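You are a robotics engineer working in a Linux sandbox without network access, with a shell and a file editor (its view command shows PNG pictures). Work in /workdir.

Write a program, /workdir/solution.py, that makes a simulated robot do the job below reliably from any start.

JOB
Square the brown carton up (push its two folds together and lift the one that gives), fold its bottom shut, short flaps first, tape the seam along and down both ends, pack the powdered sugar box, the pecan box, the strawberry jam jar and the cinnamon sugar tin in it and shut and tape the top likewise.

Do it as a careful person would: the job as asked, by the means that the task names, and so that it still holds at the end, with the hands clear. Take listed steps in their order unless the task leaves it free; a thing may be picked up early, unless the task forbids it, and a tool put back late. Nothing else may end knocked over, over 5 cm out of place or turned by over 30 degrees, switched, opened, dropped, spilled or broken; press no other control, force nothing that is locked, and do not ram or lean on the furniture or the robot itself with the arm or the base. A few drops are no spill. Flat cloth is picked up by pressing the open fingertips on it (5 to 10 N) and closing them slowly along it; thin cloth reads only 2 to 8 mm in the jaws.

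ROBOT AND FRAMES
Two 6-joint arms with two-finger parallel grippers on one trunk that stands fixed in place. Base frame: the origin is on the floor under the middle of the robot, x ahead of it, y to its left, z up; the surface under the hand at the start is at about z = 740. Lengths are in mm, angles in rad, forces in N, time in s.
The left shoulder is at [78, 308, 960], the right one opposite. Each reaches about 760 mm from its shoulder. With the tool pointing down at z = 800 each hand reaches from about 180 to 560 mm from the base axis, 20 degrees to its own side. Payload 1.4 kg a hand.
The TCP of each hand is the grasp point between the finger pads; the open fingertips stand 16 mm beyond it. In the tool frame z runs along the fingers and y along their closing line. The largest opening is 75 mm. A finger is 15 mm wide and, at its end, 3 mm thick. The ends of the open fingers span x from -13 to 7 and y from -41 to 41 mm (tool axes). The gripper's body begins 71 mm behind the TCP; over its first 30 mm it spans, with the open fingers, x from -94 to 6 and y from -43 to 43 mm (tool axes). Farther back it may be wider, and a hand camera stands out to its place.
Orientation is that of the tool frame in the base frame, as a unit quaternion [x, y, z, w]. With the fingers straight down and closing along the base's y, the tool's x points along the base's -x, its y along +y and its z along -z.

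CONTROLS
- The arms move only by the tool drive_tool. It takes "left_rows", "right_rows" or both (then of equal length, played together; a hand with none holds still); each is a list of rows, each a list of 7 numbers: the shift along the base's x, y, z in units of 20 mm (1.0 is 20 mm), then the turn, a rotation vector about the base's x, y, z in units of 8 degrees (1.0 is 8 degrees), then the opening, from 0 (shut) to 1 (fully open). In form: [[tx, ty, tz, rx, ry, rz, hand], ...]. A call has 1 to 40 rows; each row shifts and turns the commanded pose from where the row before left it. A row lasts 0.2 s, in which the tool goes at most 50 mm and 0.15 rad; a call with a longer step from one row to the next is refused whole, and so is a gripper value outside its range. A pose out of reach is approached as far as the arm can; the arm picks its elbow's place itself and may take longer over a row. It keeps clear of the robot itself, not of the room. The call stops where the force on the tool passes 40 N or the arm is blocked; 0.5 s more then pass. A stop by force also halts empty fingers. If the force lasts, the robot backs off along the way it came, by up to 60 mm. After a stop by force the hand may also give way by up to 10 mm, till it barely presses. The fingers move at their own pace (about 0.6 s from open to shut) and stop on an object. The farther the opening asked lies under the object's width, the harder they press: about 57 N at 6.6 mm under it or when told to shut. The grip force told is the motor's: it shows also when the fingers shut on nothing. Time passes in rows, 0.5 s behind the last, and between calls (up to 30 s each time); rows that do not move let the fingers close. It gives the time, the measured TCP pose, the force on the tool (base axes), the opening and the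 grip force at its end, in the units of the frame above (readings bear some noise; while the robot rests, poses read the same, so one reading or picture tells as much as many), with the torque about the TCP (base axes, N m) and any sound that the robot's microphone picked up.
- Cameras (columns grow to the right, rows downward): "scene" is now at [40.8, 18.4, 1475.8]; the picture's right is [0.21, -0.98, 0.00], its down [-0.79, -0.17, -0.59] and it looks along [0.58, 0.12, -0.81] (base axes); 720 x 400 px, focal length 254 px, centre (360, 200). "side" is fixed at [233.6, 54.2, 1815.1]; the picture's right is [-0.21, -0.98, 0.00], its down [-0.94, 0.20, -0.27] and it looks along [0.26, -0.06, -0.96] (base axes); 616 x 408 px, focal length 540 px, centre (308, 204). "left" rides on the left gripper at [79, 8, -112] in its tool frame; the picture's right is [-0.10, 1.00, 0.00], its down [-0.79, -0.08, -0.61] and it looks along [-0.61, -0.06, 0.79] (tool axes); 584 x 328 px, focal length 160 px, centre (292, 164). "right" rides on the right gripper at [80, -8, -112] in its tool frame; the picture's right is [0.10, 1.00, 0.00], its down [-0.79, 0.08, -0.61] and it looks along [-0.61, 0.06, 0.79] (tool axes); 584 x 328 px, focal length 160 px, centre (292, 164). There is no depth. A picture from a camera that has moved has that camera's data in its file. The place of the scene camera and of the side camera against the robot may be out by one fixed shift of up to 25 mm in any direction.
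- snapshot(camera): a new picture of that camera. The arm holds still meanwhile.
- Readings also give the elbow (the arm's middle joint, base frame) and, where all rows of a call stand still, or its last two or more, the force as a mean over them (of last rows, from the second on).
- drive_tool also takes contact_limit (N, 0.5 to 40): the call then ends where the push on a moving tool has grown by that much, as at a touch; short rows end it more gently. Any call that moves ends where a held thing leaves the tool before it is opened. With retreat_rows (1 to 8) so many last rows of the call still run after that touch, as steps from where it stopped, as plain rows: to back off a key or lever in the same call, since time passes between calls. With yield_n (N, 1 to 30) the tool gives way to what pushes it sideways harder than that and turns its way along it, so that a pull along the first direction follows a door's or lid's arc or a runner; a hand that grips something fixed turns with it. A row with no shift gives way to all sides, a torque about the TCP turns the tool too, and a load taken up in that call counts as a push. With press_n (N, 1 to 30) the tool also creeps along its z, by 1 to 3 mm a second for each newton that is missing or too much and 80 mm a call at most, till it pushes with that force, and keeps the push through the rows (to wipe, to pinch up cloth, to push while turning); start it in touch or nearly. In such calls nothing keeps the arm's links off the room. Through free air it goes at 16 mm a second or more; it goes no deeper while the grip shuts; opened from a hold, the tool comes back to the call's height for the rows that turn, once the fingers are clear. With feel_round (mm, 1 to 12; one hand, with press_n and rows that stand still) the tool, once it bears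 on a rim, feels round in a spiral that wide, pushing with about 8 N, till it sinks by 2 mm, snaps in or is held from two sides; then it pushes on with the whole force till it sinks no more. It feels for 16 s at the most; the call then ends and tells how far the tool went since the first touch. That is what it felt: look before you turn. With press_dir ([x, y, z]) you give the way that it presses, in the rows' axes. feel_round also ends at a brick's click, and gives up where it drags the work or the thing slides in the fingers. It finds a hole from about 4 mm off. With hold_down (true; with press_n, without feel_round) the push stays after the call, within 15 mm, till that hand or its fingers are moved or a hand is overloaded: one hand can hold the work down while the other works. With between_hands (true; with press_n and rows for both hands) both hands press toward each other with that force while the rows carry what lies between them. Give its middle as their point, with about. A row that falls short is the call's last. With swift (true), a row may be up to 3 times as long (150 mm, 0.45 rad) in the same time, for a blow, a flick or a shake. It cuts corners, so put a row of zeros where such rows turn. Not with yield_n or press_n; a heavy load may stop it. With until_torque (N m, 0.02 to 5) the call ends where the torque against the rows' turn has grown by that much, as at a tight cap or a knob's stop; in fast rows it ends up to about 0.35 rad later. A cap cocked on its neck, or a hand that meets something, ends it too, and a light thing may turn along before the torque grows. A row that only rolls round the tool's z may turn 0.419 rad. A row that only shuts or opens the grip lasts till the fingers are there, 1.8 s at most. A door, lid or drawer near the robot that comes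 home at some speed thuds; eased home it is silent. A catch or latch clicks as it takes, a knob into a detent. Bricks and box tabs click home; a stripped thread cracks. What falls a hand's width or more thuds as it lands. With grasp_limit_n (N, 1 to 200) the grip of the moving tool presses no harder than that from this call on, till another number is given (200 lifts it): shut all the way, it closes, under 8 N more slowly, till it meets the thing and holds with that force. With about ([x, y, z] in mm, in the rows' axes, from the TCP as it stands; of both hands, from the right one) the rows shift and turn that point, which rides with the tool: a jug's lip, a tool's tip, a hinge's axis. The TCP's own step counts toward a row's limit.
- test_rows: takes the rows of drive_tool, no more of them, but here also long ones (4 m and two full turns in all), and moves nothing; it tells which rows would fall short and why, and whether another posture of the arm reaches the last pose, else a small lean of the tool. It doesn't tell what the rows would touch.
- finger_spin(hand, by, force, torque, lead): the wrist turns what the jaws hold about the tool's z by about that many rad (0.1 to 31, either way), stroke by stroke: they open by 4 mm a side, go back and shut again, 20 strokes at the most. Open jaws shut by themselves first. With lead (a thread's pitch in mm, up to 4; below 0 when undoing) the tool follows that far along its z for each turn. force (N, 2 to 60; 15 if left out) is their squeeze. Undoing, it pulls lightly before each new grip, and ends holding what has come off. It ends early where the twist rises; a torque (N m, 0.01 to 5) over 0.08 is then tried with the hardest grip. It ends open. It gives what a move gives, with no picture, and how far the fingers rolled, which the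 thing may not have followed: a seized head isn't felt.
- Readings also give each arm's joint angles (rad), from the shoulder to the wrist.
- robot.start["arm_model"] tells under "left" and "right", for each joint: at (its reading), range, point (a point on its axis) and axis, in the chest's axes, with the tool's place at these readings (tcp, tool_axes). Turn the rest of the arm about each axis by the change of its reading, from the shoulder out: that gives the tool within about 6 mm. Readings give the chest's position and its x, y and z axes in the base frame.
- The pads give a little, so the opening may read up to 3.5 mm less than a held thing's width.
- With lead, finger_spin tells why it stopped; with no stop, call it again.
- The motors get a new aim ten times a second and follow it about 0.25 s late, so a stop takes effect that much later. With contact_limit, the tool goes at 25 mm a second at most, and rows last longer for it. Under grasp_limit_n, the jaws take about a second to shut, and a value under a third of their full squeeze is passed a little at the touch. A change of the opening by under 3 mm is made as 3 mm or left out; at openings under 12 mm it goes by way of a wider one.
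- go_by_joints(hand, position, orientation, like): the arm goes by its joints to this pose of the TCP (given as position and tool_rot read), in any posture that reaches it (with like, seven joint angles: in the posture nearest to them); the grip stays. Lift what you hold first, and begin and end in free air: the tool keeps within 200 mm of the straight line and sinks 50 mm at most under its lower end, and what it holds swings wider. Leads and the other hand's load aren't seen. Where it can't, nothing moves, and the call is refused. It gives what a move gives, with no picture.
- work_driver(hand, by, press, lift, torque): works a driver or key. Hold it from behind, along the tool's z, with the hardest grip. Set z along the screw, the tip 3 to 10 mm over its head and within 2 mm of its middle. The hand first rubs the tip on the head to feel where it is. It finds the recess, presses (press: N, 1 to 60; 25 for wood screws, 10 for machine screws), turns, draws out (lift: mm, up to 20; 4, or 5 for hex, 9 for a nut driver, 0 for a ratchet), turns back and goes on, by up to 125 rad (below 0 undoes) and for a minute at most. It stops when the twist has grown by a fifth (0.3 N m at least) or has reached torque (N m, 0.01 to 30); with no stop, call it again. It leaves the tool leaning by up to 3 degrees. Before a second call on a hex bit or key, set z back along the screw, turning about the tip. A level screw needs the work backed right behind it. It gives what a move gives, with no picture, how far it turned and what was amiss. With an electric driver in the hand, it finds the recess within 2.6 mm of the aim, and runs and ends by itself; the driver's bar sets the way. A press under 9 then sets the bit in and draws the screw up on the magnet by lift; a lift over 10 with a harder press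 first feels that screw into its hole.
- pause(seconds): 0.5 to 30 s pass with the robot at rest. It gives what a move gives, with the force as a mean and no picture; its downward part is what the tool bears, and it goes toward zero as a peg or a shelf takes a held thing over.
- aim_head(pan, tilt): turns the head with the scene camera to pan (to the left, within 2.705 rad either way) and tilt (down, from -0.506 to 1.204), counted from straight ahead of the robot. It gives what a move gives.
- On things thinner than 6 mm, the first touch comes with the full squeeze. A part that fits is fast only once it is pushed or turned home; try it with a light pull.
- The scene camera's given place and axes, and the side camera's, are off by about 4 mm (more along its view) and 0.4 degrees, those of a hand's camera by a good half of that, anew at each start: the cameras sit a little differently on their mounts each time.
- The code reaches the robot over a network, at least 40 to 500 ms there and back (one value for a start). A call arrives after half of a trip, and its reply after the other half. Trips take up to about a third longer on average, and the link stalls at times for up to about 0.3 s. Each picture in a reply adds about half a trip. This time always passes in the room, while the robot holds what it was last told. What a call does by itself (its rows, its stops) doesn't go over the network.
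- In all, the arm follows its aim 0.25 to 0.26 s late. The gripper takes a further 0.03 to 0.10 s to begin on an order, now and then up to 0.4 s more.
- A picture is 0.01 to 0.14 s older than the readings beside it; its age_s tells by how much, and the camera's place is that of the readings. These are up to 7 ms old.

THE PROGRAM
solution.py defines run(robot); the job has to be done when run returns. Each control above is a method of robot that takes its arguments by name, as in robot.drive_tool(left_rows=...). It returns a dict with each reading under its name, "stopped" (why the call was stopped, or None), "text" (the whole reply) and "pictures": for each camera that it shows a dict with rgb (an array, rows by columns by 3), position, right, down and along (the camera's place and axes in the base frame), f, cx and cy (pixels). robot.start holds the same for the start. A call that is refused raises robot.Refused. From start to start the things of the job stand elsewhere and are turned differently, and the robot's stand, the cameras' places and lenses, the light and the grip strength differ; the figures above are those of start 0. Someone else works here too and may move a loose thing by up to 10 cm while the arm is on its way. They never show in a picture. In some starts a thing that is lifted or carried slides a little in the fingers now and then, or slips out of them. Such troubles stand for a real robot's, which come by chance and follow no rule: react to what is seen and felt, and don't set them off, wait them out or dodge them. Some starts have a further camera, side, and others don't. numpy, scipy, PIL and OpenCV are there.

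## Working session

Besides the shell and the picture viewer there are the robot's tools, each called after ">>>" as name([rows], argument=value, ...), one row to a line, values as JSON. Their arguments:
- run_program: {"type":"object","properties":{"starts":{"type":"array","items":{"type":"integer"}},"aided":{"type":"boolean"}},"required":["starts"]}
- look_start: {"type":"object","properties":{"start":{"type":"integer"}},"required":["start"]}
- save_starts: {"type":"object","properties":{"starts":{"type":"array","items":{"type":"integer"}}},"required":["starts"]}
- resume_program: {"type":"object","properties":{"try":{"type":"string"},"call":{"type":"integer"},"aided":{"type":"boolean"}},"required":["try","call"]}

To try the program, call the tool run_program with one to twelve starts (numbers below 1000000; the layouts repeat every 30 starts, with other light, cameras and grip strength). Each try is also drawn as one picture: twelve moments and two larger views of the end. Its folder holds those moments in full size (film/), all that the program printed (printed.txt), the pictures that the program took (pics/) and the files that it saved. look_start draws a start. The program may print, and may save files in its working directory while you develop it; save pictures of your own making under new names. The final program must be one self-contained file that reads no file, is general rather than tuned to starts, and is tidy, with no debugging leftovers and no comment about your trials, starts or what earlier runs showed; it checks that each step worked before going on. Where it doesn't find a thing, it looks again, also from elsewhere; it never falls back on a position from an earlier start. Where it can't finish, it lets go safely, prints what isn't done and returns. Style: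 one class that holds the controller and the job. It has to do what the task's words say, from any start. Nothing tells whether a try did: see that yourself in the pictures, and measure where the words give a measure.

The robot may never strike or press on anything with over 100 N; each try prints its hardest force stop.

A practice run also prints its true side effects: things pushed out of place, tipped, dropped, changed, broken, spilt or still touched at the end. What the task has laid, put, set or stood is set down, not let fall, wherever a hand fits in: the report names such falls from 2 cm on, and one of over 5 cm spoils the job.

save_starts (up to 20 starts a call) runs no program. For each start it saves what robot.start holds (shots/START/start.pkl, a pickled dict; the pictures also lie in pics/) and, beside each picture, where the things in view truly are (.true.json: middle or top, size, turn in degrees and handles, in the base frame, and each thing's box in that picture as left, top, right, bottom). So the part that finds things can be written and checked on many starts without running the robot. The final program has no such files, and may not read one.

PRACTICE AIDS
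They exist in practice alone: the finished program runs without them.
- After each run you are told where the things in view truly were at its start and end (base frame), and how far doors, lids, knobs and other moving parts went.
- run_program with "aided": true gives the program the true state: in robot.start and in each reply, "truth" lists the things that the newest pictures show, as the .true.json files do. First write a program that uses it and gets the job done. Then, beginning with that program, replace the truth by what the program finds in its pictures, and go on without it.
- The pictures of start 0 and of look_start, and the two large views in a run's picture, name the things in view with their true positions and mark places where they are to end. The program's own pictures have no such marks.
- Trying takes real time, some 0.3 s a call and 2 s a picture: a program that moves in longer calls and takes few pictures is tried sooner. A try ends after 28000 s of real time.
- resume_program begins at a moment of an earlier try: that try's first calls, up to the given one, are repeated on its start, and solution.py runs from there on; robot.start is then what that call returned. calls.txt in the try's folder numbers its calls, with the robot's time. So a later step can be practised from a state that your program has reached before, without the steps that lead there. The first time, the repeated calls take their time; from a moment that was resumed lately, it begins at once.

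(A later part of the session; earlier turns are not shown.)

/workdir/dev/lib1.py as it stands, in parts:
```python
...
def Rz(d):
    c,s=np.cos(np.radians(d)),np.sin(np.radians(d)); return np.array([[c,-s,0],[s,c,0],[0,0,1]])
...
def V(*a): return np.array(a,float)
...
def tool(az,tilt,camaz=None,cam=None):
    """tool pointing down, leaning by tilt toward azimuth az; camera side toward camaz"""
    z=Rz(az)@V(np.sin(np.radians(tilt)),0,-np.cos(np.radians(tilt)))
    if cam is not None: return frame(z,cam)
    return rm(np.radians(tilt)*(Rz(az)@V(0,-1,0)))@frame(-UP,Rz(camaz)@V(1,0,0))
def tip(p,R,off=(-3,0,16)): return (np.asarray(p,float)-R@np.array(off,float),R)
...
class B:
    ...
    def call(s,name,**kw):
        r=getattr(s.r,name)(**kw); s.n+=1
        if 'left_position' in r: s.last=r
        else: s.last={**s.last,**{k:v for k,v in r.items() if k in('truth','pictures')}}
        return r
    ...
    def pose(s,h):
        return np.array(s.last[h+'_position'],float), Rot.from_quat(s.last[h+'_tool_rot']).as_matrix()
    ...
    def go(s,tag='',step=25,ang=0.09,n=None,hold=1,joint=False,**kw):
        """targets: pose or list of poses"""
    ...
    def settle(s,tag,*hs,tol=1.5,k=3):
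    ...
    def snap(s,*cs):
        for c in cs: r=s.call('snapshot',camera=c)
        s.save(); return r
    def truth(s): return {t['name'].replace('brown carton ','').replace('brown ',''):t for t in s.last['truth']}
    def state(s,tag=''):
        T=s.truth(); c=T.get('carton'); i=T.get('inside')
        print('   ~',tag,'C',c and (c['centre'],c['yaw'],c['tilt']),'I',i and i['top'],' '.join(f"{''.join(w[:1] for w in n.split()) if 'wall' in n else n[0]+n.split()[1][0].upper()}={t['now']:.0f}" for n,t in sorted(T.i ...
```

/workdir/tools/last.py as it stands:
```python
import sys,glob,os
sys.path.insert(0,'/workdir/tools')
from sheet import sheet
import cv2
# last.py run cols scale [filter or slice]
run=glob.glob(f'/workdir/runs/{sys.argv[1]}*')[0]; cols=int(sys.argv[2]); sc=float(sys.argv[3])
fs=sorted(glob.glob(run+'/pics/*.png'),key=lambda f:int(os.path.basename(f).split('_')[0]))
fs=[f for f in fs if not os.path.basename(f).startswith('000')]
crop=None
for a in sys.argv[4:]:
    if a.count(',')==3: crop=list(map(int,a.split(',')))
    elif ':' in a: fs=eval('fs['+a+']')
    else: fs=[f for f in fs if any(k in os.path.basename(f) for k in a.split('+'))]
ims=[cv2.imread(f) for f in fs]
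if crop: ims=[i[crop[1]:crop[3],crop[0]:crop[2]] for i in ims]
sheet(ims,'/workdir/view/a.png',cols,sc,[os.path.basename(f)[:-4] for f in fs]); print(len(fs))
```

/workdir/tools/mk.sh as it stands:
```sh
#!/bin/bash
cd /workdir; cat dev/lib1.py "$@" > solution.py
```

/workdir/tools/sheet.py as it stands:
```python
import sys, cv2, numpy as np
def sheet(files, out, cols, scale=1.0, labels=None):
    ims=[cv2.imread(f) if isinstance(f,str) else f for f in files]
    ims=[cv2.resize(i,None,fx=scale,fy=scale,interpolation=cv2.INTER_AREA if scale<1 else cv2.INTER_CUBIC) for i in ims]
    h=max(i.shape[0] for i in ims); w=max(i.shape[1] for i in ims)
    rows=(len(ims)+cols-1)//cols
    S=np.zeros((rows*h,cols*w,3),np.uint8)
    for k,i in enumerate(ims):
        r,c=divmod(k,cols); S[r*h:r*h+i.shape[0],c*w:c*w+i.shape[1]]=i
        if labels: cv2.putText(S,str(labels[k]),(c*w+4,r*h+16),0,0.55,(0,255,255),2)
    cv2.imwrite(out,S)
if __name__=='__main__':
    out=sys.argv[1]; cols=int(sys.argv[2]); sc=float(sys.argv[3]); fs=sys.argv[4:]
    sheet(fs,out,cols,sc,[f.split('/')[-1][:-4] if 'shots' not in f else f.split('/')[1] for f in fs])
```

View /workdir/view/a.png

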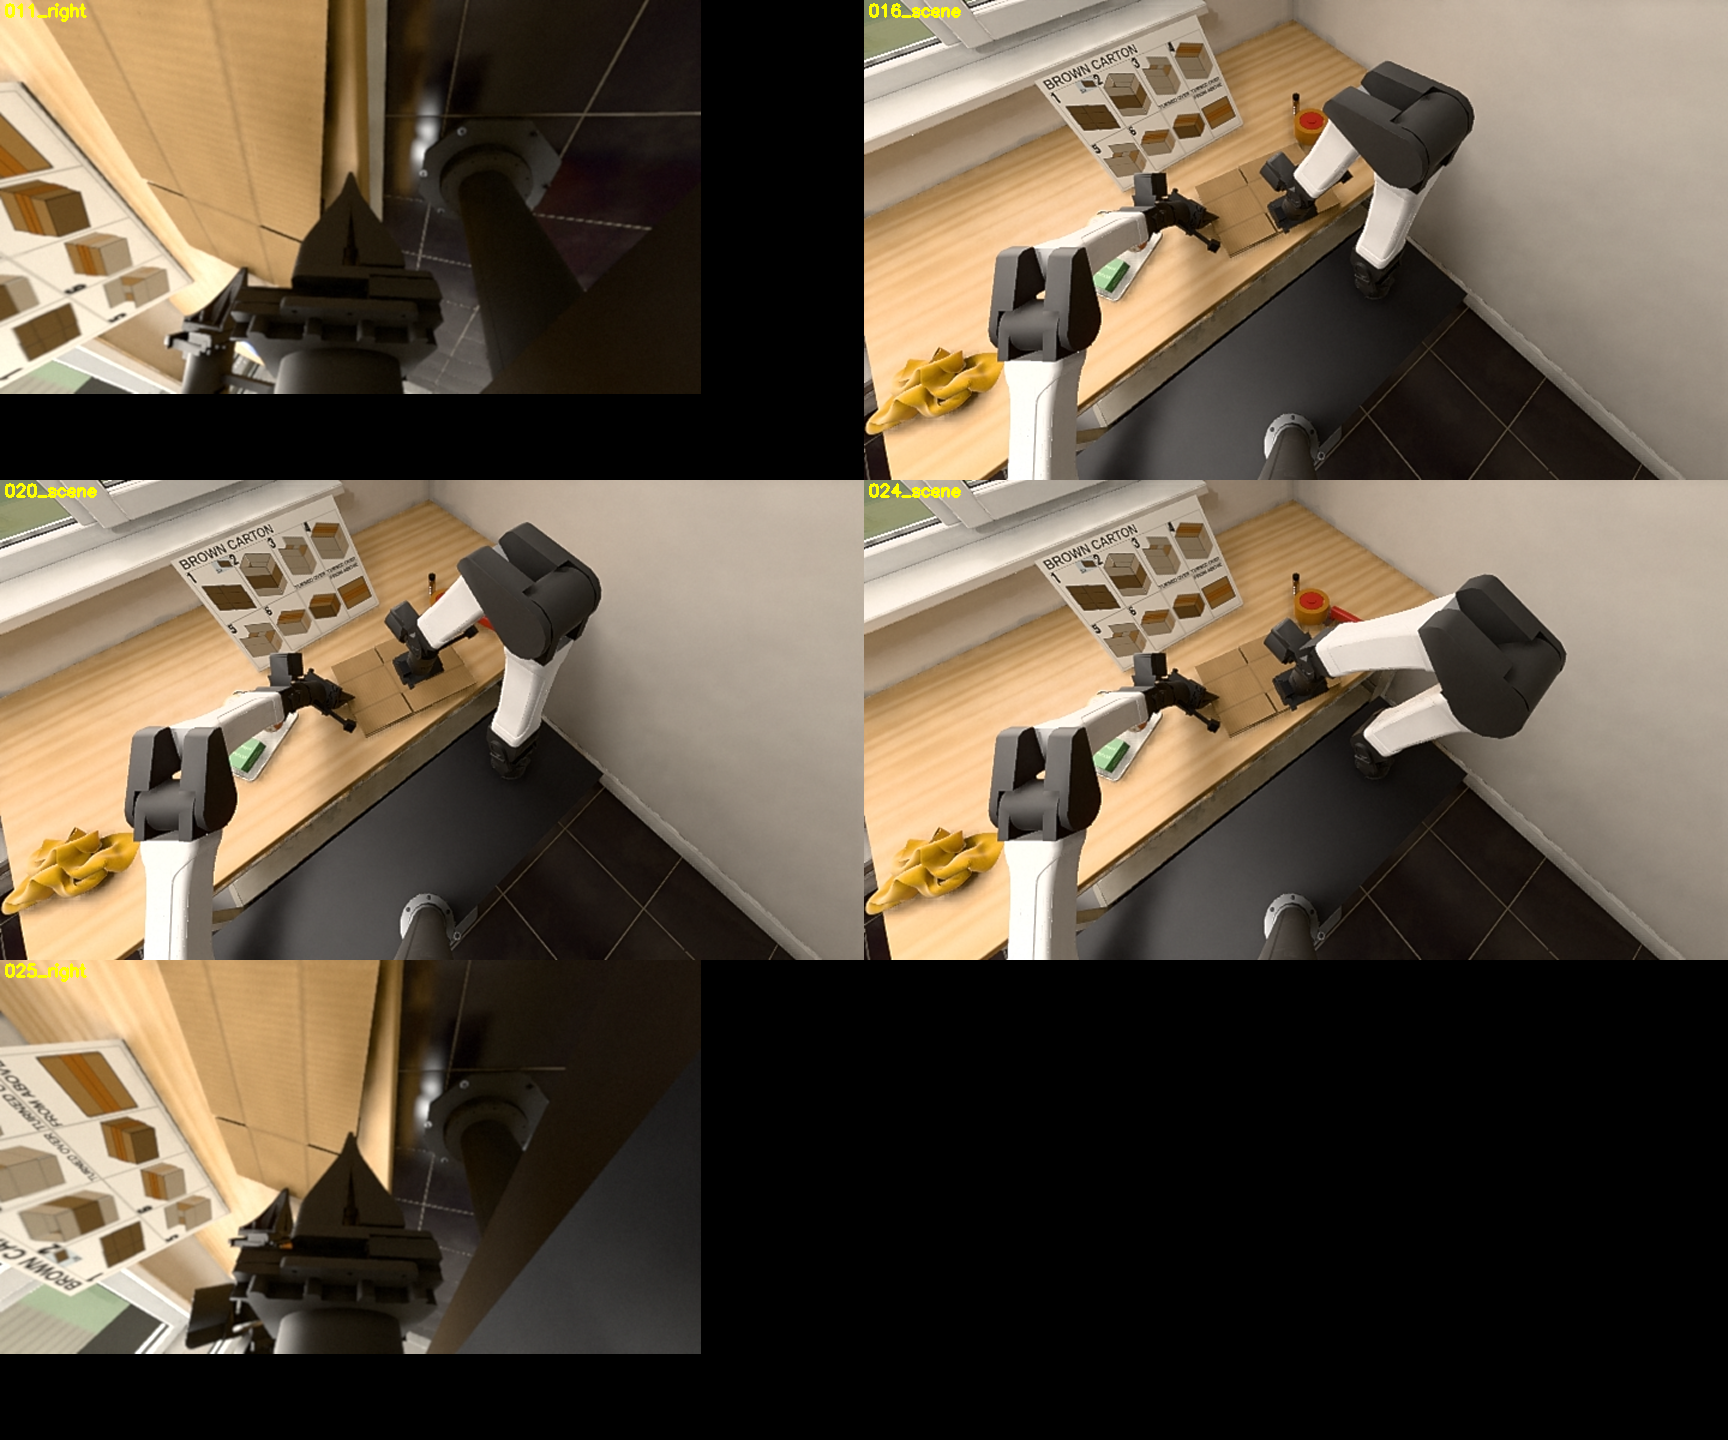

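```bash
cd /workdir && sed -i "s/={t\['now'\]:.0f}/={t['now']:g}/" dev/lib1.py && cat > dev/e6.py <<'EOF'
def run(robot):
    b=B(robot); T=b.truth(); c=T['carton']
    O=V(*c['centre'][:2],740); Y=c['yaw']; C=Rz(Y); ex=C[:,0]
    P=lambda x,y,z: O+C@V(x,y,z)
    RL=tool(-75,42,camaz=195); RR=tool(Y+180,22,camaz=Y-90)
    y=-70
    b.quiet=True
    b.go('up',left=tip(P(-112,y,120),RL),right=tip(P(252,y,120),RR),gl=0,gr=0,joint=True)
    b.call('aim_head',pan=-0.7,tilt=1.1)
    b.go('dn',left=tip(P(-112,y,25),RL),right=tip(P(252,y,25),RR))
    b.settle('s','left','right'); b.quiet=False
    b.go('dn',left=tip(P(-112,y,6),RL),right=tip(P(252,y,8),RR),step=6)
    b.snap('right','left')
    b.go('in',left=tip(P(-96,y,6),RL),right=tip(P(236,y,8),RR),step=4); b.state()
    b.snap('right','left')
    for f in (10,20,28):
        b.go(f'f{f}',fl=ex*f,fr=-ex*f,n=4); b.state()
    b.snap('right','left')
    for z in (14,22,35,50):
        b.go(f'z{z}',right=tip(P(236-z*z/280,y,z),RR),step=4); b.state()
    b.snap('right','left','scene')
EOF
tools/mk.sh dev/e6.py
```

```text
(no output)
```

>>> run_program(starts=[0], aided=true)

```text
start 0: the program ran to its end; ended at 29 s after 24 calls; force stops 0; side effects: brunch carton left bottom is still touched; brunch carton front bottom is still touched; brunch carton right bottom is still touched; picture: runs/013_start0/film.png
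truly, at the start (base frame, mm): brown carton middle [454.0, -240.0, 742.0], turned -102.0 degrees; powdered sugar box middle [575.0, 171.0, 762.0], turned -152.0 degrees; brown carton inside top [405.0, -230.0, 813.0], turned -102.0 degrees; pecan box middle [491.0, 125.0, 760.0], turned -152.0 degrees; strawberry jam jar middle [622.0, 85.0, 766.0], turned -152.0 degrees; cinnamon sugar tin middle [538.0, 39.0, 764.0], turned -152.0 degrees; brown carton front bottom flap middle [364.0, -221.0, 742.0], turned to 0.0 degrees (shut 90.0, open 0.0); brown carton left bottom flap middle [374.0, -193.0, 748.0], turned to 0.0 degrees (shut 90.0, open 0.0); brown carton back bottom flap middle [335.0, -358.0, 751.0], turned to 0.0 degrees (shut 90.0, open 0.0); brown carton left wall middle [460.0, -211.0, 748.0], turned to 2.0 degrees (shut 90.0, open 0.0); brown carton back wall middle [424.0, -377.0, 751.0], turned to 178.0 degrees (shut 90.0, open 0.0); brown carton left top flap middle [545.0, -229.0, 748.0], turned to 0.0 degrees (shut 90.0, open 0.0); brown carton front top flap middle [543.0, -260.0, 742.0], turned to 0.0 degrees (shut 90.0, open 0.0); yellow napkin middle [486.0, 499.0, 764.0], its own corners [[453.0, 529.0, 741.0], [474.0, 381.0, 745.0], [515.0, 525.0, 799.0], [494.0, 623.0, 729.0]], 22% lying open; brown carton back top flap middle [514.0, -396.0, 751.0], turned to 0.0 degrees (shut 90.0, open 0.0); red tape gun middle [509.0, -581.0, 769.0], turned 13.0 degrees
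truly, at the end (base frame, mm): powdered sugar box middle [575.0, 171.0, 762.0], turned -152.0 degrees; brown carton inside top [414.0, -213.0, 828.0], turned -103.0 degrees; pecan box middle [491.0, 125.0, 760.0], turned -152.0 degrees; strawberry jam jar middle [622.0, 85.0, 766.0], turned -152.0 degrees; cinnamon sugar tin middle [538.0, 39.0, 764.0], turned -152.0 degrees; brown carton left bottom flap middle [382.0, -185.0, 760.0], turned to -2.4 degrees (shut 90.0, open 0.0); brown carton right bottom flap middle [337.0, -379.0, 786.0], turned to -0.1 degrees (shut 90.0, open 0.0); brown carton back bottom flap middle [340.0, -348.0, 788.0], turned to 0.0 degrees (shut 90.0, open 0.0); brown carton front bottom flap middle [371.0, -215.0, 757.0], turned to -0.3 degrees (shut 90.0, open 0.0); brown carton left wall middle [467.0, -206.0, 759.0], turned to 2.0 degrees (shut 90.0, open 0.0); brown carton back wall middle [429.0, -369.0, 788.0], turned to 178.0 degrees (shut 90.0, open 0.0); brown carton left top flap middle [552.0, -226.0, 759.0], turned to 0.0 degrees (shut 90.0, open 0.0); brown carton back top flap middle [518.0, -390.0, 788.0], turned to 0.0 degrees (shut 90.0, open 0.0); brown carton front top flap middle [549.0, -256.0, 757.0], turned to 0.0 degrees (shut 90.0, open 0.0); red tape gun middle [509.0, -581.0, 769.0], turned 13.0 degrees; toppings tray middle [556.0, 106.0, 746.0], turned -152.0 degrees
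truly, parts that move: brown carton front bottom flap turns from 90 (shut) to 0 (open) degrees: 0 at the start, -0.3 to 0 on the way, -0.3 at the end; brown carton left bottom flap turns from 90 (shut) to 0 (open) degrees: 0 at the start, -2.5 to 0.1 on the way, -2.4 at the end; brown carton back bottom flap turns from 90 (shut) to 0 (open) degrees: 0 at the start, 0 to 0 on the way, 0 at the end; brown carton left wall turns from 90 (shut) to 0 (open) degrees: 2 at the start, 2 to 2 on the way, 2 at the end; brown carton back wall turns from 90 (shut) to 0 (open) degrees: 178 at the start, 178 to 178 on the way, 178 at the end; brown carton left top flap turns from 90 (shut) to 0 (open) degrees: 0 at the start, 0 to 0 on the way, 0 at the end; brown carton front top flap turns from 90 (shut) to 0 (open) degrees: 0 at the start, 0 to 0 on the way, 0 at the end; brown carton back top flap turns from 90 (shut) to 0 (open) degrees: 0 at the start, 0 to 0 on the way, 0 at the end
#7 dn l t15 p [ 404.3 -108.5  760.8] e [ 1.2 -2.2  2.9] dq [-0.1 -0.2 -0.4  0.  -0.1 -0.2] F [-5.5  4.2  3.1] w 0.0 
#7 dn r t15 p [ 329.  -476.7  763.1] e [0.1 0.4 0.2] dq [ 0.1  0.3 -0.3  0.5  0.  -0.1] F [ 0.8 -0.9  3.6] w 0.0 
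#10 in l t17 p [ 403.6 -121.   759.7] e [3.8 1.  1.8] dq [ 0.1 -0.4  0.1 -0.3  1.   0.1] F [-6.4  7.7  3.3] w 0.0 
#10 in r t17 p [ 327.5 -460.6  755.8] e [-4.7  0.9 -7.1] dq [-0.2  1.3  0.  -0.1 -0.2  0.1] F [ 4.3 -6.1 -2. ] w 0.0 
   ~  C ([458.0, -237.0, 742.0], -104.0, 0) I [410.0, -226.0, 814.0] bB=0 fB=0 lB=0.1 rB=-0 bT=0 fT=0 lT=0 bw=178 lw=2
#13 f10 l t19 p [ 402.4 -123.8  761.2] e [ 2.6 -1.9  3.2] dq [-0.2 -0.4 -0.3 -0.1  0.9 -0. ] F [-2.9 14.6  2.7] w 0.0 
#13 f10 r t19 p [ 327.3 -457.1  756.8] e [-4.9  4.4 -6.1] dq [-0.   1.   0.5 -0.2  0.2  0.6] F [  2.5 -14.3  -3.3] w 0.0 
   ~  C None I [410.0, -225.0, 814.0] bB=0 fB=-0.1 lB=-1.1 rB=-0 bT=0 fT=0 lT=0 bw=178 lw=2
#14 f20 l t21 p [ 401.5 -127.1  763.1] e [ 1.8 -5.2  5.1] dq [-0.5 -0.4 -0.3 -0.4  0.8 -0.2] F [-4.2 24.8  4. ] w 0.0 
#14 f20 r t21 p [ 327.2 -454.   757. ] e [-5.   7.4 -6. ] dq [0.2 1.  0.6 0.  0.6 0.9] F [ -0.2 -23.2  -4.2] w 0.0 
   ~  C None I [410.0, -225.0, 814.0] bB=0 fB=-0.1 lB=-1.8 rB=-0 bT=0 fT=0 lT=0 bw=178 lw=2
#15 f28 l t22 p [ 400.5 -129.4  764.6] e [ 0.8 -7.5  6.5] dq [-0.7 -0.4 -0.5 -0.7  0.6 -0.4] F [ 0.4 31.3  3.8] w 0.0 
#15 f28 r t22 p [ 326.  -450.7  756.9] e [-6.1 10.7 -6.1] dq [0.3 1.  0.9 0.2 0.7 1. ] F [ -4.  -27.5  -3.5] w 0.0 
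   ~  C None I [410.0, -225.0, 814.0] bB=0 fB=-0.1 lB=-2.4 rB=-0 bT=0 fT=0 lT=0 bw=178 lw=2
#18 z14 r t24 p [ 327.8 -451.4  762.9] e [-4.6  9.4 -6. ] dq [0.3 1.1 0.8 0.  0.7 1.1] F [ -6.4 -26.6  -3.3] w 0.0 
   ~  C None I [411.0, -224.0, 815.0] bB=0 fB=-0.1 lB=-2.4 rB=-0.1 bT=0 fT=0 lT=0 bw=178 lw=2
#19 z22 r t25 p [ 328.4 -451.3  775.1] e [-4.2  8.5 -1.8] dq [0.2 0.5 0.6 0.7 0.8 1.3] F [ -5.8 -25.8  -2.4] w 0.0 
   ~  C None I [411.0, -221.0, 819.0] bB=0 fB=-0.1 lB=-2.5 rB=0 bT=0 fT=0 lT=0 bw=178 lw=2
#20 z35 r t27 p [ 331.2 -450.5  790.6] e [-2.   6.7  0.7] dq [ 0.2  0.8 -0.7  1.8  0.7  1.2] F [ -5.7 -25.4  -1.1] w 0.0 
   ~  C None I [413.0, -218.0, 823.0] bB=0 fB=-0.2 lB=-2.5 rB=0.2 bT=0 fT=0 lT=0 bw=178 lw=2
#21 z50 r t28 p [ 332.6 -448.2  809.1] e [-1.5  4.6  4.2] dq [ 0.   0.2 -0.7  2.   0.7  0.9] F [ -6.8 -26.9   0.6] w 0.0 
   ~  C None I [414.0, -213.0, 828.0] bB=0 fB=-0.3 lB=-2.4 rB=-0.2 bT=0 fT=0 lT=0 bw=178 lw=2
```

```bash
cd /workdir && python3 tools/last.py 013 2 2.6 right+left 160,60,440,220 -6:
```

```text
6
```

View /workdir/view/a.png

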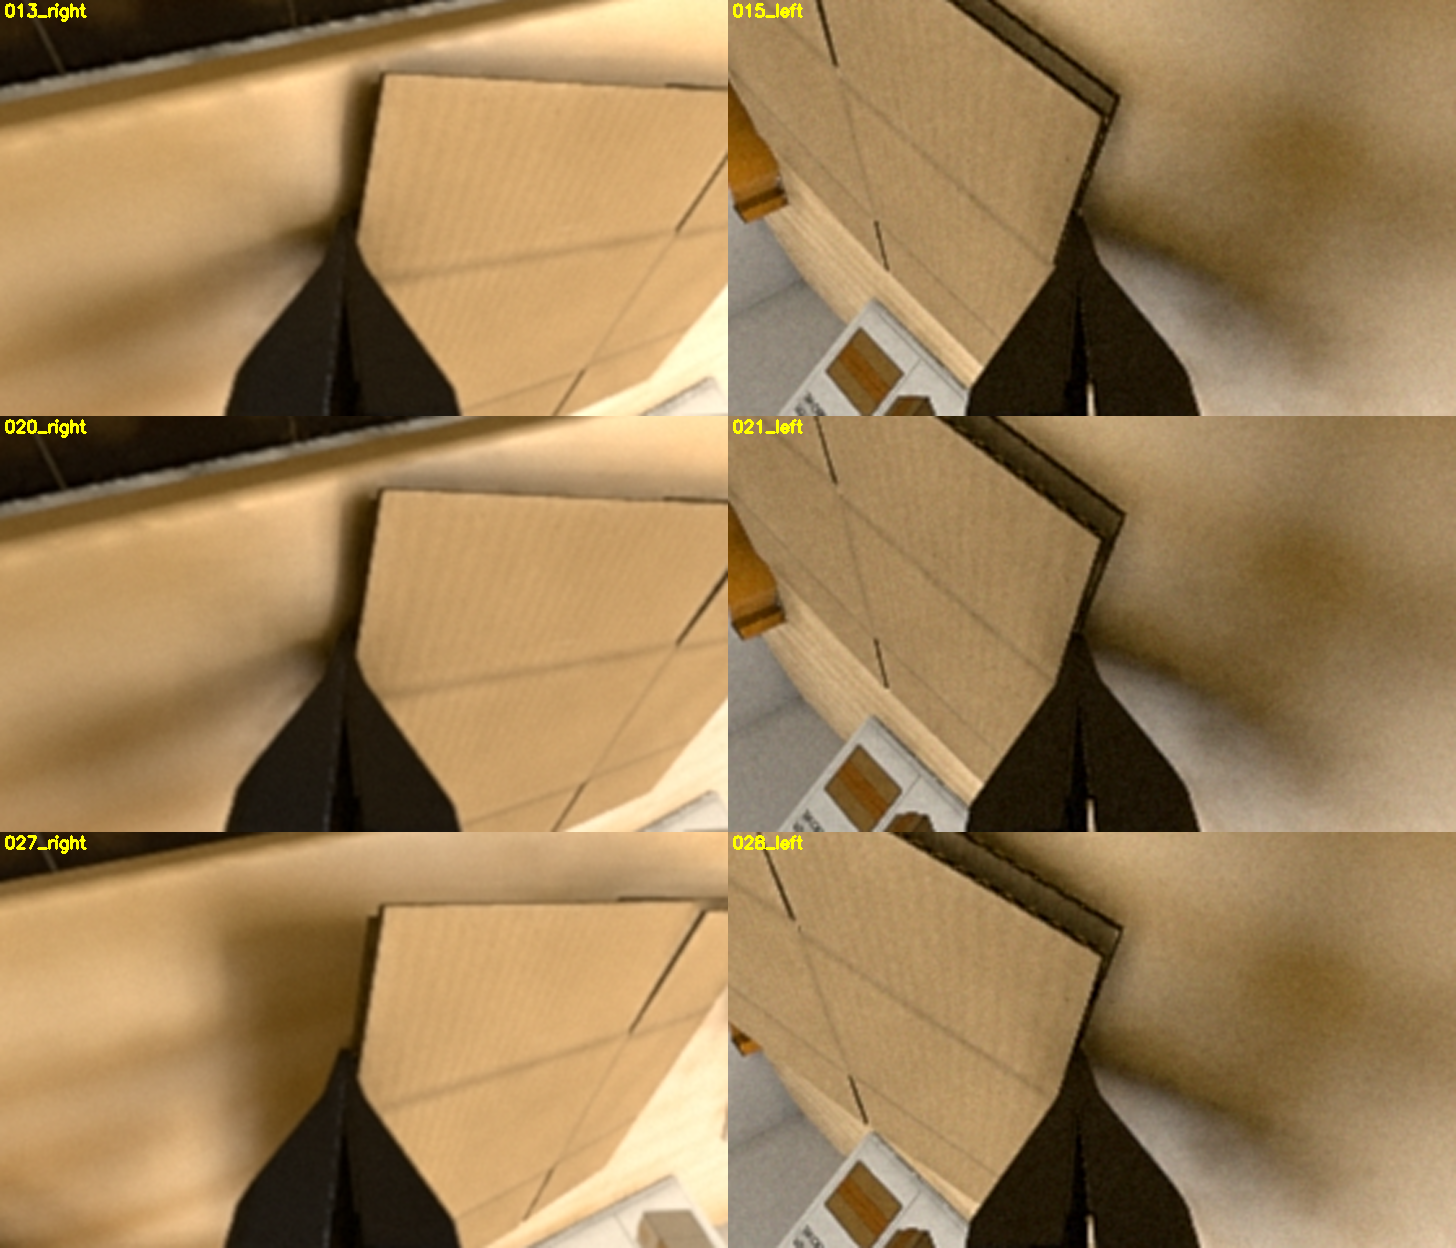

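```bash
cd /workdir && cat > dev/e5.py <<'EOF'
def run(robot):
    b=B(robot); T=b.truth(); c=T['carton']
    O=V(*c['centre'][:2],740); Y=c['yaw']; C=Rz(Y); ey=C[:,1]
    P=lambda x,y,z: O+C@V(x,y,z)
    RL=tool(-60,48,camaz=205); RR=tool(Y+90,24,camaz=Y)
    b.quiet=True; X=115
    b.go('up',left=tip(P(-40,0,120),RL),right=tip(P(X,-145,120),RR),gl=0,gr=0,joint=True)
    b.call('aim_head',pan=-0.7,tilt=1.1)
    b.go('dn',left=tip(P(-40,0,30),RL),right=tip(P(X,-145,30),RR))
    b.settle('s','left','right')
    b.go('dn',left=tip(P(-40,0,12),RL),right=tip(P(X,-145,9),RR),step=8)
    b.go('pr',fl=(0,0,-18),n=3)
    b.quiet=False
    b.go('in',right=tip(P(X,-125,9),RR),step=5);b.state()
    b.go('f',fr=ey*5,n=3);b.state()
    b.snap('right')
    for a in (4,8,12,20,30,50,70,90):
        r=68
        b.go(f'a{a}',right=tip(P(X,-56-r*np.cos(np.radians(a)),9+r*np.sin(np.radians(a))),RR),step=4,hold=1,fr=4*(ey*np.cos(np.radians(a))));b.state()
        if a in (12,30,90): b.snap('right')
    b.go('off',right=tip(P(X,-140,120),RR),step=10,fr=(0,0,0)); b.state()
    b.call('pause',seconds=5); b.snap('scene','right'); b.state()
EOF
tools/mk.sh dev/e5.py
```

```text
(no output)
```

>>> run_program(starts=[0], aided=true)

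```text
start 0: the program ran to its end; ended at 43 s after 26 calls; force stops 0; side effects: brunch carton left is still touched; picture: runs/014_start0/film.png
truly, at the start (base frame, mm): brown carton middle [454.0, -240.0, 742.0], turned -102.0 degrees; powdered sugar box middle [575.0, 171.0, 762.0], turned -152.0 degrees; brown carton inside top [405.0, -230.0, 813.0], turned -102.0 degrees; pecan box middle [491.0, 125.0, 760.0], turned -152.0 degrees; strawberry jam jar middle [622.0, 85.0, 766.0], turned -152.0 degrees; cinnamon sugar tin middle [538.0, 39.0, 764.0], turned -152.0 degrees; brown carton front bottom flap middle [364.0, -221.0, 742.0], turned to 0.0 degrees (shut 90.0, open 0.0); brown carton left bottom flap middle [374.0, -193.0, 748.0], turned to 0.0 degrees (shut 90.0, open 0.0); brown carton back bottom flap middle [335.0, -358.0, 751.0], turned to 0.0 degrees (shut 90.0, open 0.0); brown carton left wall middle [460.0, -211.0, 748.0], turned to 2.0 degrees (shut 90.0, open 0.0); brown carton back wall middle [424.0, -377.0, 751.0], turned to 178.0 degrees (shut 90.0, open 0.0); brown carton left top flap middle [545.0, -229.0, 748.0], turned to 0.0 degrees (shut 90.0, open 0.0); brown carton front top flap middle [543.0, -260.0, 742.0], turned to 0.0 degrees (shut 90.0, open 0.0); yellow napkin middle [486.0, 499.0, 764.0], its own corners [[453.0, 529.0, 741.0], [474.0, 381.0, 745.0], [515.0, 525.0, 799.0], [494.0, 623.0, 729.0]], 22% lying open; brown carton back top flap middle [514.0, -396.0, 751.0], turned to 0.0 degrees (shut 90.0, open 0.0); red tape gun middle [509.0, -581.0, 769.0], turned 13.0 degrees
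truly, at the end (base frame, mm): brown carton middle [458.0, -240.0, 742.0], turned -100.0 degrees; powdered sugar box middle [575.0, 171.0, 762.0], turned -152.0 degrees; brown carton inside top [409.0, -232.0, 813.0], turned -100.0 degrees; pecan box middle [491.0, 125.0, 760.0], turned -152.0 degrees; strawberry jam jar middle [622.0, 85.0, 766.0], turned -152.0 degrees; cinnamon sugar tin middle [538.0, 39.0, 764.0], turned -152.0 degrees; brown carton left wall middle [463.0, -211.0, 748.0], turned to 2.0 degrees (shut 90.0, open 0.0); brown carton left bottom flap middle [377.0, -195.0, 748.0], turned to 0.0 degrees (shut 90.0, open 0.0); brown carton front bottom flap middle [368.0, -224.0, 742.0], turned to 0.0 degrees (shut 90.0, open 0.0); brown carton left top flap middle [549.0, -226.0, 748.0], turned to 0.0 degrees (shut 90.0, open 0.0); brown carton front top flap middle [548.0, -257.0, 742.0], turned to 0.0 degrees (shut 90.0, open 0.0); brown carton back bottom flap middle [343.0, -362.0, 750.0], turned to 0.5 degrees (shut 90.0, open 0.0); brown carton back wall middle [433.0, -378.0, 751.0], turned to 178.0 degrees (shut 90.0, open 0.0); brown carton back top flap middle [523.0, -394.0, 751.0], turned to 0.0 degrees (shut 90.0, open 0.0); toppings tray middle [556.0, 106.0, 746.0], turned -152.0 degrees; carton leaflet middle [807.0, -213.0, 873.0], turned -90.0 degrees
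truly, parts that move: brown carton front bottom flap turns from 90 (shut) to 0 (open) degrees: 0 at the start, 0 to 0 on the way, 0 at the end; brown carton left bottom flap turns from 90 (shut) to 0 (open) degrees: 0 at the start, 0 to 0 on the way, 0 at the end; brown carton back bottom flap turns from 90 (shut) to 0 (open) degrees: 0 at the start, 0 to 0.7 on the way, 0.5 at the end; brown carton left wall turns from 90 (shut) to 0 (open) degrees: 2 at the start, 2 to 2 on the way, 2 at the end; brown carton back wall turns from 90 (shut) to 0 (open) degrees: 178 at the start, 178 to 178 on the way, 178 at the end; brown carton left top flap turns from 90 (shut) to 0 (open) degrees: 0 at the start, 0 to 0 on the way, 0 at the end; brown carton front top flap turns from 90 (shut) to 0 (open) degrees: 0 at the start, 0 to 0 on the way, 0 at the end; brown carton back top flap turns from 90 (shut) to 0 (open) degrees: 0 at the start, 0 to 0 on the way, 0 at the end
1.0, 0) I [406.0, -231.0, 813.0] bB=0.7 fB=0 lB=0 bT=0 fT=0 lT=0 bw=178 lw=2
#10 f r t21 p [ 330.3 -324.2  778.5] e [29.5  3.9 14.8] dq [-0.3 -1.  -2.7 -1.5  0.2 -0.8] F [-4.1  1.   2.8] w 0.0 
   ~  C ([458.0, -240.0, 742.0], -100.0, 0) I [409.0, -232.0, 813.0] bB=0.5 fB=0 lB=0 bT=0 fT=0 lT=0 bw=178 lw=2
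#12 a4 r t22 p [ 334.4 -323.7  784.3] e [32.4  4.6 15.9] dq [-0.1 -0.8 -2.3 -3.3  0.1 -0.7] F [-0.3  1.3 -4.8] w 0.0 
   ~  C ([458.0, -240.0, 742.0], -100.0, 0) I [409.0, -232.0, 813.0] bB=0.5 fB=0 lB=0 bT=0 fT=0 lT=0 bw=178 lw=2
#13 a8 r t24 p [ 333.  -323.8  788.8] e [30.6  4.6 15.7] dq [-0.1 -0.8 -2.  -3.4  0.1 -0.6] F [-0.7  0.3 -5.9] w 0.0 
   ~  C ([458.0, -240.0, 742.0], -100.0, 0) I [409.0, -232.0, 813.0] bB=0.5 fB=0 lB=0 bT=0 fT=0 lT=0 bw=178 lw=2
#14 a12 r t25 p [ 333.6 -323.7  792.9] e [30.4  4.9 15.1] dq [ 0.  -0.6 -2.  -3.4  0.2 -0.6] F [-1.1  0.1 -5.7] w 0.0 
   ~  C ([458.0, -240.0, 742.0], -100.0, 0) I [409.0, -232.0, 813.0] bB=0.5 fB=0 lB=0 bT=0 fT=0 lT=0 bw=178 lw=2
#16 a20 r t27 p [ 335.1 -324.7  802.6] e [29.3  4.4 15.7] dq [-0.  -0.7 -2.2 -2.9  0.1 -0.4] F [ 0.1  1.5 -6.6] w 0.0 
   ~  C ([458.0, -240.0, 742.0], -100.0, 0) I [409.0, -232.0, 813.0] bB=0.5 fB=0 lB=0 bT=0 fT=0 lT=0 bw=178 lw=2
#17 a30 r t28 p [ 336.7 -325.8  811.5] e [26.   4.4 13.8] dq [-0.  -0.5 -1.7 -3.1  0.4 -0.5] F [ 0.   2.3 -5.5] w 0.0 
   ~  C ([458.0, -240.0, 742.0], -100.0, 0) I [409.0, -232.0, 813.0] bB=0.5 fB=0 lB=0 bT=0 fT=0 lT=0 bw=178 lw=2
#19 a50 r t30 p [ 344.6 -330.6  825.9] e [19.1  2.7 10.1] dq [-0.2 -0.2 -1.3 -2.4  0.5 -0.3] F [-1.   1.7 -5.3] w 0.0 
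   ~  C ([458.0, -240.0, 742.0], -100.0, 0) I [409.0, -232.0, 813.0] bB=0.5 fB=0 lB=0 bT=0 fT=0 lT=0 bw=178 lw=2
#20 a70 r t32 p [ 356.1 -335.2  833.6] e [10.6  2.4  6. ] dq [ 0.  -0.2 -0.9 -1.   0.6 -0.1] F [-6.1  0.8  0.2] w 0.0 
   ~  C ([458.0, -240.0, 742.0], -100.0, 0) I [409.0, -232.0, 813.0] bB=0.5 fB=0 lB=0 bT=0 fT=0 lT=0 bw=178 lw=2
#21 a90 r t34 p [ 370.2 -340.   832.8] e [1.9 2.4 1.1] dq [-0.   0.  -0.7  0.8  0.9  0.5] F [-6.2  0.6 -0.6] w 0.0 
   ~  C ([458.0, -240.0, 742.0], -100.0, 0) I [409.0, -232.0, 813.0] bB=0.5 fB=0 lB=0 bT=0 fT=0 lT=0 bw=178 lw=2
#23 off r t37 p [ 289.7 -322.2  876.8] e [3.6 2.8 2.2] dq [-0.3  0.4 -1.   0.3  1.1  0.1] F [ 5.3 -1.1  0.7] w 0.0 
   ~  C ([458.0, -240.0, 742.0], -100.0, 0) I [409.0, -232.0, 813.0] bB=0.5 fB=0 lB=0 bT=0 fT=0 lT=0 bw=178 lw=2
   ~  C ([458.0, -240.0, 742.0], -100.0, 0) I [409.0, -232.0, 813.0] bB=0.5 fB=0 lB=0 bT=0 fT=0 lT=0 bw=178 lw=2
```

```bash
cd /workdir && sed -i 's/RR=tool(Y+90,24,camaz=Y)/RR=tool(Y+90,14,camaz=Y)/; s/for a in (4,8,12,20,30,50,70,90)/b.quiet=True\n    for a in (4,8,12,20,30,50,70,90)/' dev/e5.py && tools/mk.sh dev/e5.py
```

```text
(no output)
```

>>> run_program(starts=[0], aided=true)

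```text
start 0: the program ran to its end; ended at 43 s after 26 calls; force stops 0; side effects: brunch carton left is still touched; picture: runs/015_start0/film.png
truly, at the start (base frame, mm): brown carton middle [454.0, -240.0, 742.0], turned -102.0 degrees; powdered sugar box middle [575.0, 171.0, 762.0], turned -152.0 degrees; brown carton inside top [405.0, -230.0, 813.0], turned -102.0 degrees; pecan box middle [491.0, 125.0, 760.0], turned -152.0 degrees; strawberry jam jar middle [622.0, 85.0, 766.0], turned -152.0 degrees; cinnamon sugar tin middle [538.0, 39.0, 764.0], turned -152.0 degrees; brown carton front bottom flap middle [364.0, -221.0, 742.0], turned to 0.0 degrees (shut 90.0, open 0.0); brown carton left bottom flap middle [374.0, -193.0, 748.0], turned to 0.0 degrees (shut 90.0, open 0.0); brown carton back bottom flap middle [335.0, -358.0, 751.0], turned to 0.0 degrees (shut 90.0, open 0.0); brown carton left wall middle [460.0, -211.0, 748.0], turned to 2.0 degrees (shut 90.0, open 0.0); brown carton back wall middle [424.0, -377.0, 751.0], turned to 178.0 degrees (shut 90.0, open 0.0); brown carton left top flap middle [545.0, -229.0, 748.0], turned to 0.0 degrees (shut 90.0, open 0.0); brown carton front top flap middle [543.0, -260.0, 742.0], turned to 0.0 degrees (shut 90.0, open 0.0); yellow napkin middle [486.0, 499.0, 764.0], its own corners [[453.0, 529.0, 741.0], [474.0, 381.0, 745.0], [515.0, 525.0, 799.0], [494.0, 623.0, 729.0]], 22% lying open; brown carton back top flap middle [514.0, -396.0, 751.0], turned to 0.0 degrees (shut 90.0, open 0.0); red tape gun middle [509.0, -581.0, 769.0], turned 13.0 degrees
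truly, at the end (base frame, mm): brown carton middle [460.0, -244.0, 742.0], turned -101.0 degrees; powdered sugar box middle [575.0, 171.0, 762.0], turned -152.0 degrees; brown carton inside top [411.0, -234.0, 813.0], turned -101.0 degrees; pecan box middle [491.0, 125.0, 760.0], turned -152.0 degrees; strawberry jam jar middle [622.0, 85.0, 766.0], turned -152.0 degrees; cinnamon sugar tin middle [538.0, 39.0, 764.0], turned -152.0 degrees; brown carton left wall middle [466.0, -214.0, 748.0], turned to 2.0 degrees (shut 90.0, open 0.0); brown carton left bottom flap middle [380.0, -197.0, 748.0], turned to 0.0 degrees (shut 90.0, open 0.0); brown carton front bottom flap middle [370.0, -226.0, 742.0], turned to 0.0 degrees (shut 90.0, open 0.0); brown carton left top flap middle [551.0, -231.0, 748.0], turned to 0.0 degrees (shut 90.0, open 0.0); brown carton front top flap middle [549.0, -261.0, 742.0], turned to 0.0 degrees (shut 90.0, open 0.0); brown carton back bottom flap middle [343.0, -363.0, 750.0], turned to 0.1 degrees (shut 90.0, open 0.0); brown carton back wall middle [433.0, -381.0, 751.0], turned to 178.0 degrees (shut 90.0, open 0.0); brown carton back top flap middle [523.0, -398.0, 751.0], turned to 0.0 degrees (shut 90.0, open 0.0); toppings tray middle [556.0, 106.0, 746.0], turned -152.0 degrees; carton leaflet middle [807.0, -213.0, 873.0], turned -90.0 degrees
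truly, parts that move: brown carton front bottom flap turns from 90 (shut) to 0 (open) degrees: 0 at the start, 0 to 0 on the way, 0 at the end; brown carton left bottom flap turns from 90 (shut) to 0 (open) degrees: 0 at the start, 0 to 0 on the way, 0 at the end; brown carton back bottom flap turns from 90 (shut) to 0 (open) degrees: 0 at the start, 0 to 0.1 on the way, 0.1 at the end; brown carton left wall turns from 90 (shut) to 0 (open) degrees: 2 at the start, 2 to 2 on the way, 2 at the end; brown carton back wall turns from 90 (shut) to 0 (open) degrees: 178 at the start, 178 to 178 on the way, 178 at the end; brown carton left top flap turns from 90 (shut) to 0 (open) degrees: 0 at the start, 0 to 0 on the way, 0 at the end; brown carton front top flap turns from 90 (shut) to 0 (open) degrees: 0 at the start, 0 to 0 on the way, 0 at the end; brown carton back top flap turns from 90 (shut) to 0 (open) degrees: 0 at the start, 0 to 0 on the way, 0 at the end
#8 pr l t18 p [ 456.2 -193.6  768.6] e [-0.1 -0.3  0.6] dq [0. 0. 0. 0. 0. 0.] F [0.3 1.4 2.4] w 0.0 stopped in row 4 (left hand): the arm was blocked; the commanded pose is now the measured one
#9 in r t20 p [ 301.4 -326.1  765.6] e [-2.   2.5  1. ] dq [ 0.1 -0.2 -0.9  2.3  0.8  0.9] F [-5.9  1.1  2.2] w 0.0 
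   ~  C ([456.0, -244.0, 742.0], -103.0, 0) I [408.0, -233.0, 813.0] bB=0.1 fB=0 lB=0 bT=0 fT=0 lT=0 bw=178 lw=2
#10 f r t21 p [ 333.3 -324.3  775.4] e [29.9  4.3 10.8] dq [-0.1 -0.3 -2.5 -2.2  0.6 -0.6] F [-2.   1.1  0.6] w 0.0 
   ~  C ([460.0, -244.0, 742.0], -101.0, 0) I [411.0, -234.0, 813.0] bB=0.1 fB=0 lB=0 bT=0 fT=0 lT=0 bw=178 lw=2
   ~  C ([460.0, -244.0, 742.0], -101.0, 0) I [411.0, -234.0, 813.0] bB=0.1 fB=0 lB=0 bT=0 fT=0 lT=0 bw=178 lw=2
   ~  C ([460.0, -244.0, 742.0], -101.0, 0) I [411.0, -234.0, 813.0] bB=0.1 fB=0 lB=0 bT=0 fT=0 lT=0 bw=178 lw=2
   ~  C ([460.0, -244.0, 742.0], -101.0, 0) I [411.0, -234.0, 813.0] bB=0.1 fB=0 lB=0 bT=0 fT=0 lT=0 bw=178 lw=2
   ~  C ([460.0, -244.0, 742.0], -101.0, 0) I [411.0, -234.0, 813.0] bB=0.1 fB=0 lB=0 bT=0 fT=0 lT=0 bw=178 lw=2
   ~  C ([460.0, -244.0, 742.0], -101.0, 0) I [411.0, -234.0, 813.0] bB=0.1 fB=0 lB=0 bT=0 fT=0 lT=0 bw=178 lw=2
   ~  C ([460.0, -244.0, 742.0], -101.0, 0) I [411.0, -234.0, 813.0] bB=0.1 fB=0 lB=0 bT=0 fT=0 lT=0 bw=178 lw=2
   ~  C ([460.0, -244.0, 742.0], -101.0, 0) I [411.0, -234.0, 813.0] bB=0.1 fB=0 lB=0 bT=0 fT=0 lT=0 bw=178 lw=2
   ~  C ([460.0, -244.0, 742.0], -101.0, 0) I [411.0, -234.0, 813.0] bB=0.1 fB=0 lB=0 bT=0 fT=0 lT=0 bw=178 lw=2
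   ~  C ([460.0, -244.0, 742.0], -101.0, 0) I [411.0, -234.0, 813.0] bB=0.1 fB=0 lB=0 bT=0 fT=0 lT=0 bw=178 lw=2
   ~  C ([460.0, -244.0, 742.0], -101.0, 0) I [411.0, -234.0, 813.0] bB=0.1 fB=0 lB=0 bT=0 fT=0 lT=0 bw=178 lw=2
```

```bash
cd /workdir && cat > dev/e5.py <<'EOF'
def run(robot):
    b=B(robot); T=b.truth(); c=T['carton']
    O=V(*c['centre'][:2],740); Y=c['yaw']; C=Rz(Y); ey=C[:,1]
    P=lambda x,y,z: O+C@V(x,y,z)
    RL=tool(-60,48,camaz=205); RR=tool(Y+90,14,camaz=Y)
    b.quiet=True; X=125
    b.go('up',left=tip(P(-40,0,120),RL),right=tip(P(X,-140,120),RR),gl=0,gr=0,joint=True)
    b.go('dn',left=tip(P(-40,0,30),RL),right=tip(P(X,-140,25),RR))
    b.settle('s','left','right')
    b.quiet=False
    b.go('dn',left=tip(P(-40,0,8),RL),right=tip(P(X,-140,-6),RR),step=6)
    z0=(b.pose('right')[0]+b.pose('right')[1]@V(-3,0,16))[2]-740; print('z0',z0)
    b.go('pr',fl=(0,0,-10),right=tip(P(X,-140,z0+4),RR),n=3)
    b.settle('s','right',tol=1)
    b.go('in',right=tip(P(X,-122,z0+4),RR),step=4);b.state()
    b.go('in',right=tip(P(X,-108,z0+4),RR),step=4);b.state()
    b.snap('right')
    for a in (3,6,9,12,20,30,50,70,90):
        r=52
        b.go(f'a{a}',right=tip(P(X,-56-r*np.cos(np.radians(a)),z0+4+71*np.sin(np.radians(a))),RR),step=4,hold=1);b.state()
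        if a in (12,30,90): b.snap('right')
        if a==20: b.quiet=True
    b.go('off',right=tip(P(X,-140,120),RR),step=10); b.state()
    b.call('pause',seconds=5); b.snap('scene','right'); b.state()
EOF
tools/mk.sh dev/e5.py
```

```text
(no output)
```

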